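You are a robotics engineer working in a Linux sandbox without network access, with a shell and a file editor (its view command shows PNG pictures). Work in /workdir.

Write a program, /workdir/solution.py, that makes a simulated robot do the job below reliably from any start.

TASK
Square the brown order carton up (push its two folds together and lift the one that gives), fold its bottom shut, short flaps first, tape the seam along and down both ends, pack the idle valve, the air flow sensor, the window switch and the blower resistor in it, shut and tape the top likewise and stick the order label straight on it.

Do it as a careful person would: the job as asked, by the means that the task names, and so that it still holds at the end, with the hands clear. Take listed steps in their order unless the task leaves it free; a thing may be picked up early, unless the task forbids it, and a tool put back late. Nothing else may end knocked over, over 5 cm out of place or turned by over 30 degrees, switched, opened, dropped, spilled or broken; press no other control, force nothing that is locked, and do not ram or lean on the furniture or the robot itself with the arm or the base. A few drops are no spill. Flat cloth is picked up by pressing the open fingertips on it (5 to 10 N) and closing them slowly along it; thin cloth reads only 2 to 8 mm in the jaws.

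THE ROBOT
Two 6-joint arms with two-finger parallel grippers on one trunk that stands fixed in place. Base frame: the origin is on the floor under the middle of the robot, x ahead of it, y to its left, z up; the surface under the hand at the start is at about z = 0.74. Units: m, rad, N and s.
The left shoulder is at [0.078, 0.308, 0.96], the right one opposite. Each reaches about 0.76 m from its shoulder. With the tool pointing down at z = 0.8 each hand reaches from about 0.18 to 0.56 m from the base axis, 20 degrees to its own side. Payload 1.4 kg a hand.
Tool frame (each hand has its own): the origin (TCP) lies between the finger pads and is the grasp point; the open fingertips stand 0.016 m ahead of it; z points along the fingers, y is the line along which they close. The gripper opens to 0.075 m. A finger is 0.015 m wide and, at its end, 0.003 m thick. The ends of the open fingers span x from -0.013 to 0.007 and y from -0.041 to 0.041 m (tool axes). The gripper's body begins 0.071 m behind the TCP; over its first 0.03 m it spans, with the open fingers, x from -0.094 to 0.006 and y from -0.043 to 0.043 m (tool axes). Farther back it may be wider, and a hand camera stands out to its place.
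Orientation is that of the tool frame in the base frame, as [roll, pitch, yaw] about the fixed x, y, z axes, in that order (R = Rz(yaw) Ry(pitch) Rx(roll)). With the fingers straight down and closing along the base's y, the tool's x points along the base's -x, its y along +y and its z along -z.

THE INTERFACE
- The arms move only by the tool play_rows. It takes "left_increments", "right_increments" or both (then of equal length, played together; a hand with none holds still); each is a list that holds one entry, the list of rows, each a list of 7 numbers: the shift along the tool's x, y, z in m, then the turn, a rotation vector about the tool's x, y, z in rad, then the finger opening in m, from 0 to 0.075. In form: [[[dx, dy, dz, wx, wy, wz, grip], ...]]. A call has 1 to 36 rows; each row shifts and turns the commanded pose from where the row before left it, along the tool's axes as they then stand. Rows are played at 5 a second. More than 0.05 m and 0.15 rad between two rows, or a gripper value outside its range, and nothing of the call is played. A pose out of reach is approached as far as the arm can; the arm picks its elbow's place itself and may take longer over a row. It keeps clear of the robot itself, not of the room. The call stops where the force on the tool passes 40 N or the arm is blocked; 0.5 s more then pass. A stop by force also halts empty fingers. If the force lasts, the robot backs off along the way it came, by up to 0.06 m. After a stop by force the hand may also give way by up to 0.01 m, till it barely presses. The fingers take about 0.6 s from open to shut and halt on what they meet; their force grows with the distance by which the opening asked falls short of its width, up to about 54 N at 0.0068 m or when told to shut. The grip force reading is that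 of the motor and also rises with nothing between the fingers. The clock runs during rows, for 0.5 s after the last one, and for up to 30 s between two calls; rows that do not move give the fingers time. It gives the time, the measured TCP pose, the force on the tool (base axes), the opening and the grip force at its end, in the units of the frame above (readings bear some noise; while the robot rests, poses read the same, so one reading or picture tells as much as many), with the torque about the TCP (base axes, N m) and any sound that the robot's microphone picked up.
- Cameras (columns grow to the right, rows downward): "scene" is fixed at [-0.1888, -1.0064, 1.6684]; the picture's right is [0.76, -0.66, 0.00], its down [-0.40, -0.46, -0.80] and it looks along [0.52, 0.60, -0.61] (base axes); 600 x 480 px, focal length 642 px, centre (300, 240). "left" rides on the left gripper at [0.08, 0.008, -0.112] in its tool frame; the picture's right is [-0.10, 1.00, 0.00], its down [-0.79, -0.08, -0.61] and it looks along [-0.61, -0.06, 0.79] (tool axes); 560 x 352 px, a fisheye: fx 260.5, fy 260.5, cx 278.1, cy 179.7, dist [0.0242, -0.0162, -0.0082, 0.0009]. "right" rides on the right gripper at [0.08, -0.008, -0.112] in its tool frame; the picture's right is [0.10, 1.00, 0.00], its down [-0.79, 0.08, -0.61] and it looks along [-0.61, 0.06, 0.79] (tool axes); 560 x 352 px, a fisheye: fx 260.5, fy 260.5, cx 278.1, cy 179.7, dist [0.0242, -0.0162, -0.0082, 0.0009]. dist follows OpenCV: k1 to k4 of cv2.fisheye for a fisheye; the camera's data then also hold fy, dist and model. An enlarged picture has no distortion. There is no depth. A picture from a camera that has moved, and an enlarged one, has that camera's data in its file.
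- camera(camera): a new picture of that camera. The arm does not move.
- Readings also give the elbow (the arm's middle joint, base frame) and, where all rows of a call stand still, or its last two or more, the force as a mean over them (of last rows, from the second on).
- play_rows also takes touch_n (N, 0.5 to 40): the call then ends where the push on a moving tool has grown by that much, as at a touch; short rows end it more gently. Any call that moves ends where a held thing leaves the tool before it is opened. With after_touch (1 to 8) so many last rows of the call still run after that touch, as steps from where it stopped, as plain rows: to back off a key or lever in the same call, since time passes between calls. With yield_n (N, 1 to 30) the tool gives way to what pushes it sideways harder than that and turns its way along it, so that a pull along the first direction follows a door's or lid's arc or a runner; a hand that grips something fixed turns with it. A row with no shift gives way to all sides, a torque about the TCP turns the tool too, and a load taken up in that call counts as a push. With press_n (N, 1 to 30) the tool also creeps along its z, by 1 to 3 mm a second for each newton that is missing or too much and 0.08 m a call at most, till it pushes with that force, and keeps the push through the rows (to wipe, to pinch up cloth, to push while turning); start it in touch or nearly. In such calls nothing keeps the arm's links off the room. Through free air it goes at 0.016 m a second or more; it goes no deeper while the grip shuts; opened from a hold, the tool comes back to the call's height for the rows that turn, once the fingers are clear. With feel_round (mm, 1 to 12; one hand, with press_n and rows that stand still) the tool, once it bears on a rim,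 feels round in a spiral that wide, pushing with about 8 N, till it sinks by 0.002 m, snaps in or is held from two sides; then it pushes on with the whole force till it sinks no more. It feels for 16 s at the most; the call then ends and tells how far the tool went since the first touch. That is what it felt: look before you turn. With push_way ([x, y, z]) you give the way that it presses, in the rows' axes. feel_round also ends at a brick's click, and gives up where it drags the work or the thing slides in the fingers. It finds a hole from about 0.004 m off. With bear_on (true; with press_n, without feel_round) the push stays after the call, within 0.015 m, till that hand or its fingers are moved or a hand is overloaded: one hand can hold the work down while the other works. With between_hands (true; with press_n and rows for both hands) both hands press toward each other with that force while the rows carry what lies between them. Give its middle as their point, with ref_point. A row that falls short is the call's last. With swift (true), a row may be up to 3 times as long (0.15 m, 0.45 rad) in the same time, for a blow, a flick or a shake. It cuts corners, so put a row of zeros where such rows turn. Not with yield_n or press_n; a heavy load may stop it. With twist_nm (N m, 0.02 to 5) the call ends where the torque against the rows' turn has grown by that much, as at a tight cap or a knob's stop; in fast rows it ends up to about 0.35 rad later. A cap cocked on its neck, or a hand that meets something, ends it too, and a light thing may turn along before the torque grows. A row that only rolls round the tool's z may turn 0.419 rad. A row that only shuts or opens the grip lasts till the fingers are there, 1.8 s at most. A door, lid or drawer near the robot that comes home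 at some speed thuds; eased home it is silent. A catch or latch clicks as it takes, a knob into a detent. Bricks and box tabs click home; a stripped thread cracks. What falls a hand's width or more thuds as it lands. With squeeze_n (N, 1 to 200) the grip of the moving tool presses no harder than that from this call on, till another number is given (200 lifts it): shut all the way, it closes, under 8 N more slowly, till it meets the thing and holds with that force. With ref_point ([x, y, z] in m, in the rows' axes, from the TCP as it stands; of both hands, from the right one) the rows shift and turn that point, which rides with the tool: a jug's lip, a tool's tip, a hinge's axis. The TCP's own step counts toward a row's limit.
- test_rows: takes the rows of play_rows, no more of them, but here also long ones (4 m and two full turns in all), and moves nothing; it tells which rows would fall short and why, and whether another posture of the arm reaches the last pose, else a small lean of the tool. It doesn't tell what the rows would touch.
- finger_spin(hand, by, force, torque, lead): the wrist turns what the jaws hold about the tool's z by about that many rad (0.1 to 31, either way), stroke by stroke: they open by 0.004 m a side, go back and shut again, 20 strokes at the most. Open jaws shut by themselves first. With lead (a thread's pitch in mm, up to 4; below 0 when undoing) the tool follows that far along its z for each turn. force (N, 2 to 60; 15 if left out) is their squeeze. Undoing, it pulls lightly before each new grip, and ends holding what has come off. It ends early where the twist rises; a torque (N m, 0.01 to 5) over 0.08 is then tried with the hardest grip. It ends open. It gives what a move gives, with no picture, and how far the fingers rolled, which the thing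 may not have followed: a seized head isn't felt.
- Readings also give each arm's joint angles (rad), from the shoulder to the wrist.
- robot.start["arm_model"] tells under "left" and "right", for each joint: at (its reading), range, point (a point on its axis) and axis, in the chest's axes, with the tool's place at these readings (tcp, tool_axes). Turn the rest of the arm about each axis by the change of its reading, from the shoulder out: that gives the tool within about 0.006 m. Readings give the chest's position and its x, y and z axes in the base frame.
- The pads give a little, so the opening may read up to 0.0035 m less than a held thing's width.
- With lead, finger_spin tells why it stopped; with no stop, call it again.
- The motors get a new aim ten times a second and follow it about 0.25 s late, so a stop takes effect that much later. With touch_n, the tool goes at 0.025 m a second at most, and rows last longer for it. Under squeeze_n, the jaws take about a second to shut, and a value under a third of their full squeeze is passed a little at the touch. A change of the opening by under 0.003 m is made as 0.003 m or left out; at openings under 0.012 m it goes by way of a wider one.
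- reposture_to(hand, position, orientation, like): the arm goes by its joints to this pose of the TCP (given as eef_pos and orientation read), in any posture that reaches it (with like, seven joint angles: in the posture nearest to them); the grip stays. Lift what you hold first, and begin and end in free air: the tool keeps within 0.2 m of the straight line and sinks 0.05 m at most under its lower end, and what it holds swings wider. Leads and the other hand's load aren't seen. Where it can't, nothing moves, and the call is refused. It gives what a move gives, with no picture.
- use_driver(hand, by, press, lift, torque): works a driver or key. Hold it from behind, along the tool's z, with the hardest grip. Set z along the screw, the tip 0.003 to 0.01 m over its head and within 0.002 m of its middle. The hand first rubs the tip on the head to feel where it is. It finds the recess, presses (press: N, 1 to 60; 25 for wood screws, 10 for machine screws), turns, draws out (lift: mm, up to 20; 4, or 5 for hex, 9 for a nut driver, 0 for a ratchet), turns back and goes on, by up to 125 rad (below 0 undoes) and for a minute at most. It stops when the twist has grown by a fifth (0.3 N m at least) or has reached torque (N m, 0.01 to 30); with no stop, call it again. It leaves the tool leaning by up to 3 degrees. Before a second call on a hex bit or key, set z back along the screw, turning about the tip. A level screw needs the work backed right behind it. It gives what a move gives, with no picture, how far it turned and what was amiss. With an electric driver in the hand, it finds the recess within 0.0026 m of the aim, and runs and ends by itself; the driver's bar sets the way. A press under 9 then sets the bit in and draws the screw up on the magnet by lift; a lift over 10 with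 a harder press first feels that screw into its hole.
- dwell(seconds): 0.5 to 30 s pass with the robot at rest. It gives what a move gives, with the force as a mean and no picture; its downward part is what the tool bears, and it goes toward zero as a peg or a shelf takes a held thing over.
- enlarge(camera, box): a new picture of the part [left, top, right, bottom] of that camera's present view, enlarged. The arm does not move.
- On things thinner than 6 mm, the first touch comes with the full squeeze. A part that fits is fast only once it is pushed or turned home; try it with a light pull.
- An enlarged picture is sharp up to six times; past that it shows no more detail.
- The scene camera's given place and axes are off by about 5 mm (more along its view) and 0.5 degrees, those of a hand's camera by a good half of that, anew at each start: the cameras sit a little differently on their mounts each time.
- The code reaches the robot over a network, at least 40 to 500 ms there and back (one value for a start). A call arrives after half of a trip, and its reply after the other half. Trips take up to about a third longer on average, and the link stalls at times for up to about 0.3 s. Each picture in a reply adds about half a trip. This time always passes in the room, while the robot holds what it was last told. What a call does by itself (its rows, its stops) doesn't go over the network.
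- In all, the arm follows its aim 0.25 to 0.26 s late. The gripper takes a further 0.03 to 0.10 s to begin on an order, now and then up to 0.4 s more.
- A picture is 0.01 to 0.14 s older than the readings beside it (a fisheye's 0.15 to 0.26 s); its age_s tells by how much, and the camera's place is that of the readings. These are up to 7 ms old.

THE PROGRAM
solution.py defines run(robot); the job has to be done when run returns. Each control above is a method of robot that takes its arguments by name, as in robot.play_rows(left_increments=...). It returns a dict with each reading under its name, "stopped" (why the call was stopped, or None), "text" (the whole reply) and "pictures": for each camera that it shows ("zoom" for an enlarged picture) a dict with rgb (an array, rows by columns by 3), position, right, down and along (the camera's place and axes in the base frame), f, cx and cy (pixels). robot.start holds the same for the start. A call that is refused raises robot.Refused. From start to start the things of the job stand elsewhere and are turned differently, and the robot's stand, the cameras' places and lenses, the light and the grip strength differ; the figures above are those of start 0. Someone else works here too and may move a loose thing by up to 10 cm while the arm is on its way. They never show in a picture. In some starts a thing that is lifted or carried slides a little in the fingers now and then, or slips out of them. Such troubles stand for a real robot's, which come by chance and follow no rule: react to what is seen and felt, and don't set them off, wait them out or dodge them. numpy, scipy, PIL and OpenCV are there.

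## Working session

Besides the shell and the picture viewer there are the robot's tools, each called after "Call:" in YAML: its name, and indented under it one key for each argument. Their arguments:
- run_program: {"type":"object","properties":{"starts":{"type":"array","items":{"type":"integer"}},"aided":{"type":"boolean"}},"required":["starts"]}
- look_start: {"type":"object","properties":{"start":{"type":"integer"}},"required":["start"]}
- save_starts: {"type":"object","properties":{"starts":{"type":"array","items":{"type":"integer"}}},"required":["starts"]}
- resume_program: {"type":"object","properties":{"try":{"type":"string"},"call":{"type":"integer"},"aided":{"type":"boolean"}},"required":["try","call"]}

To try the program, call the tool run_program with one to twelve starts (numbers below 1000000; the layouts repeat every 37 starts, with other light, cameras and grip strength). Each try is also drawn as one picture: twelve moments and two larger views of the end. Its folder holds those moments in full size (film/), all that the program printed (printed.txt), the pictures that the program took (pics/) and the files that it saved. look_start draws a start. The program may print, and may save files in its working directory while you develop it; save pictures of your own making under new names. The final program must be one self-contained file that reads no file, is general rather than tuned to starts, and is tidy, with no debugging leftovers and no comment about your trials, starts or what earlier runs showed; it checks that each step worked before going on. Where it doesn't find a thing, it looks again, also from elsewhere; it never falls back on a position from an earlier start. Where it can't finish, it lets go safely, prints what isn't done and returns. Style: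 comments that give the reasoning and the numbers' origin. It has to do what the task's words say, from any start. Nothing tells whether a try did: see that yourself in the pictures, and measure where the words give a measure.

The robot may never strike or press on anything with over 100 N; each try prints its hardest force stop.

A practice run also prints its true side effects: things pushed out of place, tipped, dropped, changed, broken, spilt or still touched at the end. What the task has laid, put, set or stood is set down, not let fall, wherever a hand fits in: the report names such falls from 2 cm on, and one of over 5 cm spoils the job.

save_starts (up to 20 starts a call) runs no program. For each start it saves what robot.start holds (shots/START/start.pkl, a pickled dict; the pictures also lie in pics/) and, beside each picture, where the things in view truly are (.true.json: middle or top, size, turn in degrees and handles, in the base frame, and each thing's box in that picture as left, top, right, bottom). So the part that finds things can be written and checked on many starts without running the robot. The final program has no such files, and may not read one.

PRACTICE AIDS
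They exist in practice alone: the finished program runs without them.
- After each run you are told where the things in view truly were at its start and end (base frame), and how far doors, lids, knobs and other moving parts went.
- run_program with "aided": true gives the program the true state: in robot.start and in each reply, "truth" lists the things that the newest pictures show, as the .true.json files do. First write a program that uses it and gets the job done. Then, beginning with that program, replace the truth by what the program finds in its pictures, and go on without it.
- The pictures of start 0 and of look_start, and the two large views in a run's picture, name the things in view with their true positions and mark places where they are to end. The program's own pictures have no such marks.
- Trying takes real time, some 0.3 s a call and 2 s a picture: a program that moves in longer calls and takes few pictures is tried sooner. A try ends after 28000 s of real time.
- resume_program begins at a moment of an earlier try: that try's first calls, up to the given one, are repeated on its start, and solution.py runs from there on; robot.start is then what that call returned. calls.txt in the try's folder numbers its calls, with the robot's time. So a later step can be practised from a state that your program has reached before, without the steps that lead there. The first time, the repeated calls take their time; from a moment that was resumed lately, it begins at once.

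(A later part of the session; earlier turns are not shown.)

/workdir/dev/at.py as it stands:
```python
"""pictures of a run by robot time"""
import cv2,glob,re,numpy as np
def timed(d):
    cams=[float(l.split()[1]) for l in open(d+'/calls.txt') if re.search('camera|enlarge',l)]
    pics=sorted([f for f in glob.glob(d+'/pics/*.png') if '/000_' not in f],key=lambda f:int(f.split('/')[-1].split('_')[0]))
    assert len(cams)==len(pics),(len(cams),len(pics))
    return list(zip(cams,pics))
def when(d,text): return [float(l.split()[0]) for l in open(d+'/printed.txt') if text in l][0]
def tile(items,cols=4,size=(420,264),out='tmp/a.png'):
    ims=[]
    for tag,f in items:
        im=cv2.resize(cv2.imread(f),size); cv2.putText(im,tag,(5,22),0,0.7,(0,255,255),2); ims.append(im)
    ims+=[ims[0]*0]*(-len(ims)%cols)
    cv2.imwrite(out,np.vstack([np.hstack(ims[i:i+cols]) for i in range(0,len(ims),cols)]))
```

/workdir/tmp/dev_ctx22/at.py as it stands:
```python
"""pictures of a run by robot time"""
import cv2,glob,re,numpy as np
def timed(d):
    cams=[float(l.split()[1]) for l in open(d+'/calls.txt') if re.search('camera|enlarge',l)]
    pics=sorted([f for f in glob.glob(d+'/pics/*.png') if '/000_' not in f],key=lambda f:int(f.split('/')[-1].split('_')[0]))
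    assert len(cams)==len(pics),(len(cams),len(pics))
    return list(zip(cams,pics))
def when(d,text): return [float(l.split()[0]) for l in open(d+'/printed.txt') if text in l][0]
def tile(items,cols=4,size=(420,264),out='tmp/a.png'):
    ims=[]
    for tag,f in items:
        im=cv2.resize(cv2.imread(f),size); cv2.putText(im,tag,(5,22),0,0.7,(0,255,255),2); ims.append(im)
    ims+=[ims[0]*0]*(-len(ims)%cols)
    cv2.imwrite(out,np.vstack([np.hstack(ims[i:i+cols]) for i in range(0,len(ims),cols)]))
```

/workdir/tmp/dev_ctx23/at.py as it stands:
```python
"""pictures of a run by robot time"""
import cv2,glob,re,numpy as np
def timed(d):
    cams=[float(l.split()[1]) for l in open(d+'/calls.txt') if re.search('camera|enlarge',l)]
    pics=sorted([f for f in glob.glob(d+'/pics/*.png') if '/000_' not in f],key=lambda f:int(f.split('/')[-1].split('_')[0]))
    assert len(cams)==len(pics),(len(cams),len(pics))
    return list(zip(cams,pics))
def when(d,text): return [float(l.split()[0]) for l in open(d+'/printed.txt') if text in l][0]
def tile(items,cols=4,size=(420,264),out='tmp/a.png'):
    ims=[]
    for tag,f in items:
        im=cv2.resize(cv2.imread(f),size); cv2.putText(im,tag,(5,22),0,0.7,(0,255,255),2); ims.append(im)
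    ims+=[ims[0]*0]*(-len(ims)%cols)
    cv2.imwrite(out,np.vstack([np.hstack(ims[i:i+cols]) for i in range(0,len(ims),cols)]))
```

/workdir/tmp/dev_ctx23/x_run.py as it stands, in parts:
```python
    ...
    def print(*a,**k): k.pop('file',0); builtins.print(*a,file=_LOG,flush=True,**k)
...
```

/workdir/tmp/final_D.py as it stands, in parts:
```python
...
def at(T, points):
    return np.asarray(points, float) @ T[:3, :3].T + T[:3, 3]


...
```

View /workdir/tmp/a.png

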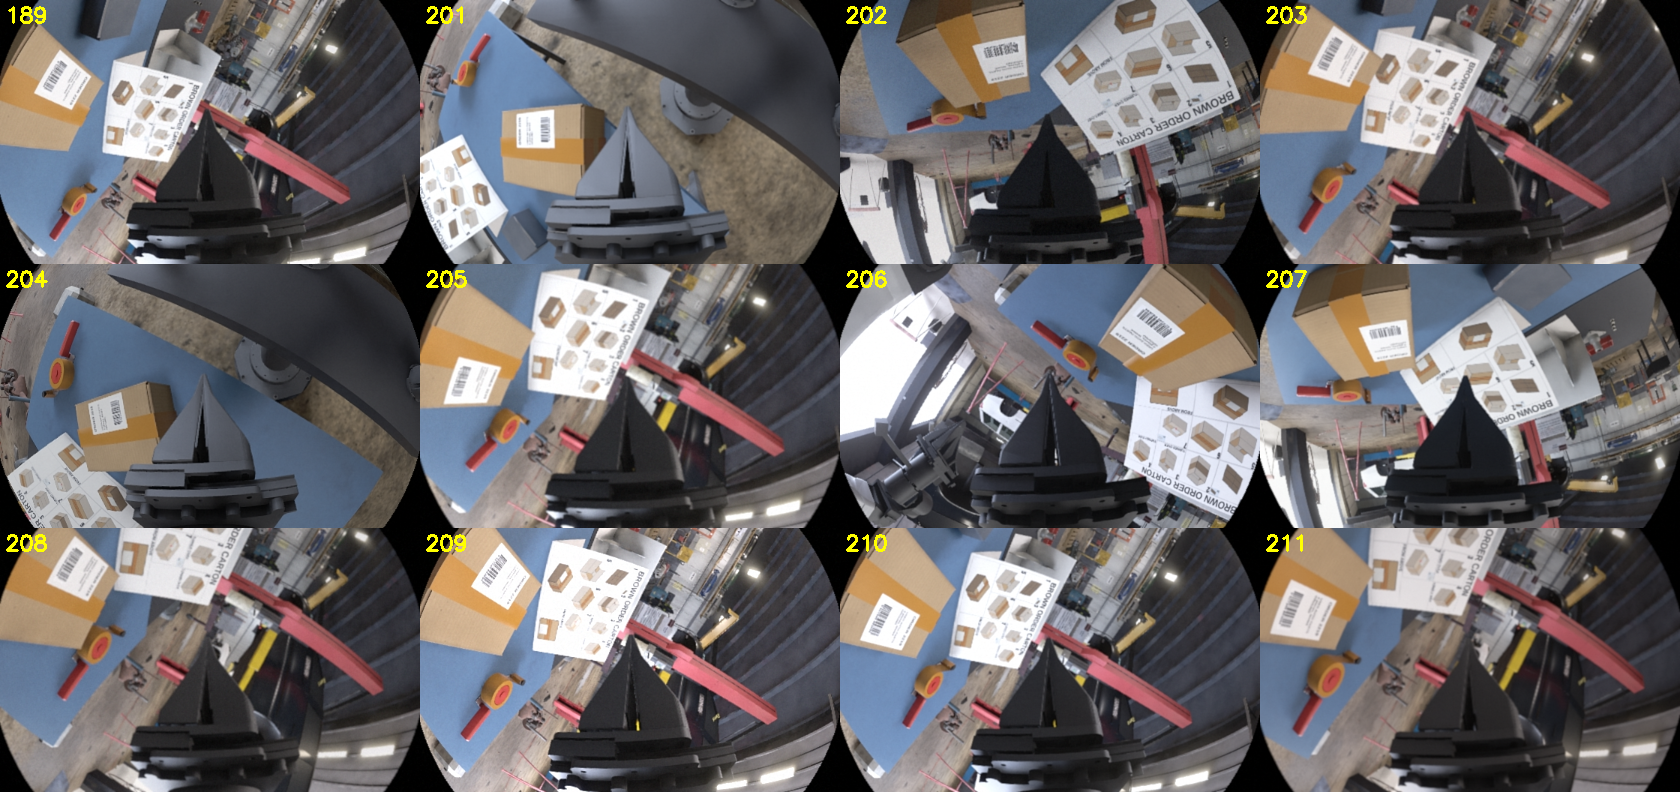

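View /workdir/tmp/b.png

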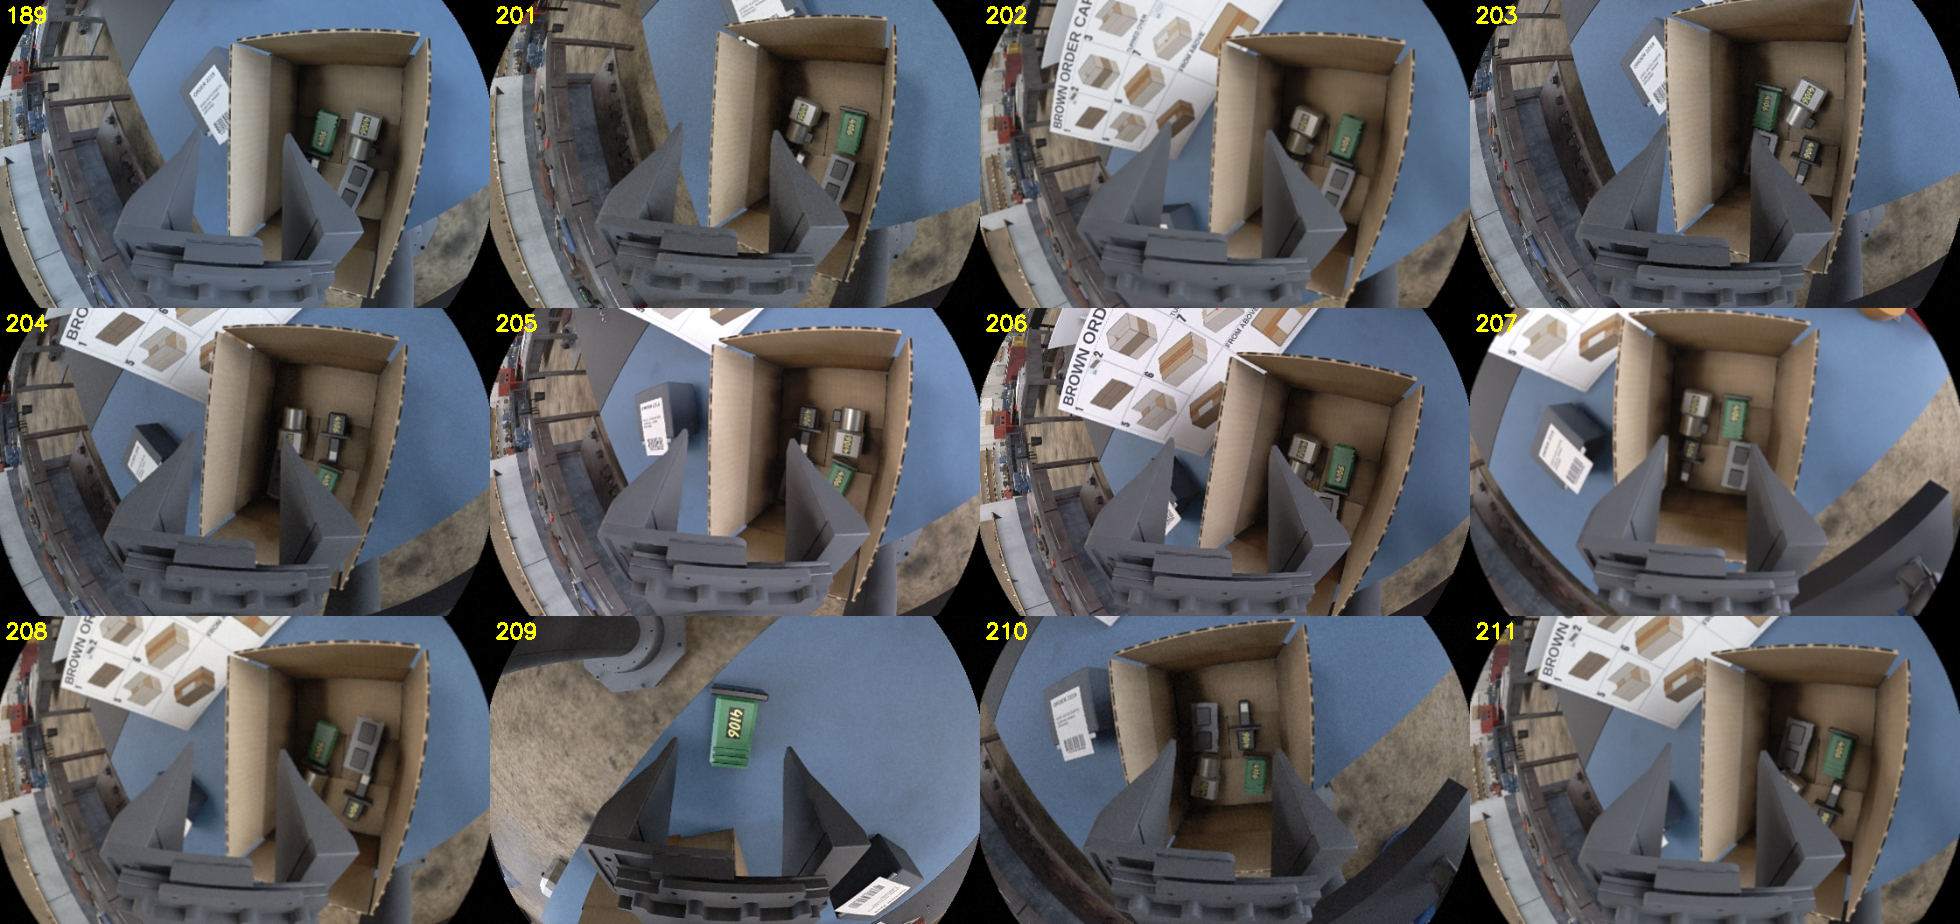

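```bash
cd /workdir && python3 -c "
exec(open('dev/at.py').read())
B=[]
for n in (209,202,205,206):
    d='runs/125_start%d'%n; T=timed(d); t0=when(d,'done packing')
    B+=[('%d %d'%(n,t),f) for t,f in T if t>t0-1 and 'right' in f][:3]
tile(B,cols=3,size=(490,308))
"; cmp solution.py tmp/final_D.py && cmp solution.py runs/125_start211/solution.py && echo identical; grep -n "^import\|^from" solution.py; grep -n -i "open(\|pickle\|truth\|imwrite\|trace(\|note(\|debug\|trial\|start [0-9]\|print(" solution.py; python3 -c "import solution; print(callable(solution.run))"; grep -h -v " done " runs/125_*/printed.txt | sed 's/^ *[0-9]* s: //; s/(gap.*//' | cut -c1-70 | sort | uniq -c
```

```text
identical
9:import re
10:from contextlib import suppress
11:from itertools import product
13:import cv2
14:import numpy as np
15:from scipy.sparse.csgraph import dijkstra
16:from scipy.spatial.distance import cdist
17:from scipy.spatial.transform import Rotation
98:    cosine = (np.trace(A[:3, :3].T @ B[:3, :3]) - 1) / 2
407:        print("%5.0f s: %s" % (self.readings["clock"], news))
851:    """The numbers for which a model's outline holds the most evidence, found by ever narrower trials.
861:        trials = random.multivariate_normal(middle, shape, count)
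862:        best = trials[np.argsort([10 * steps @ steps - evidence(steps).sum() for steps in trials])[:count // 4]]
2868:        print("Stopped: %s. Not done: %s." % (trouble, ", ".join(name for name, _ in steps)))
True
      4 a part has been moved
      1 stopped in row 4 (right hand): the force on the tool passed its limit 
      2 the left jaws have not got the thing 
      1 the right arm cannot reach
      1 the right arm is blocked on its way
      1 the right jaws have not got the thing 
      4 the seam is not taped yet
```

View /workdir/tmp/a.png

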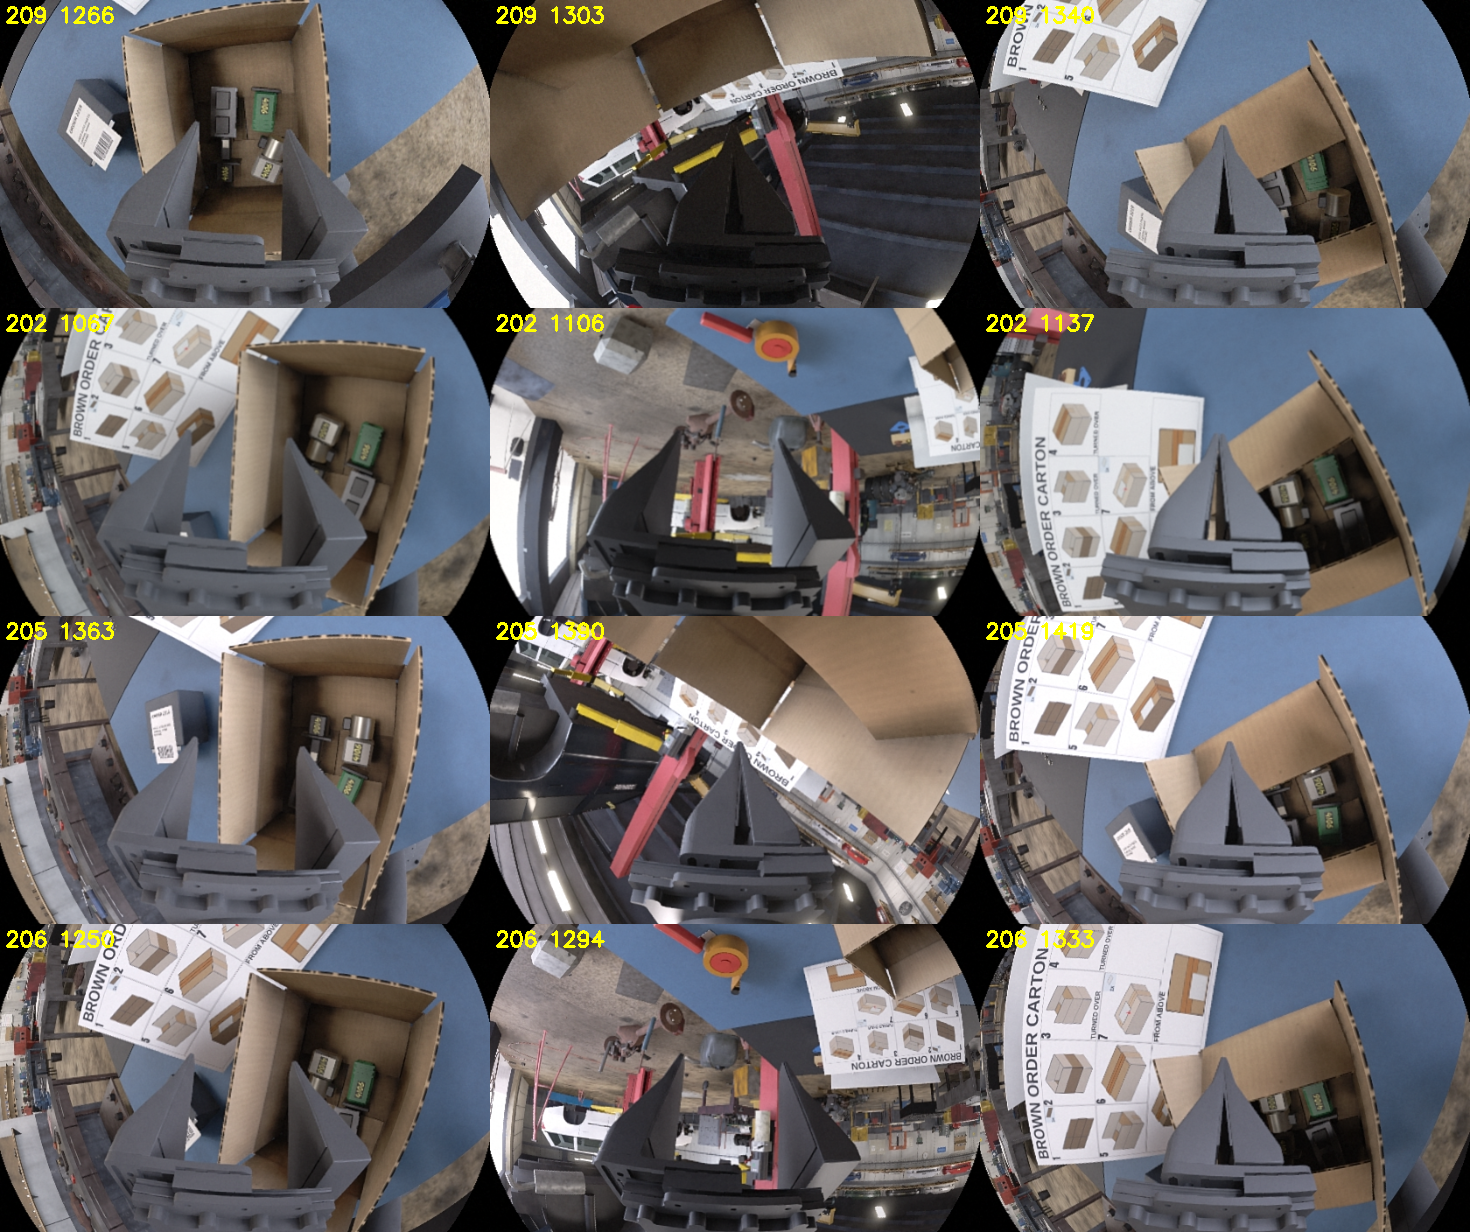

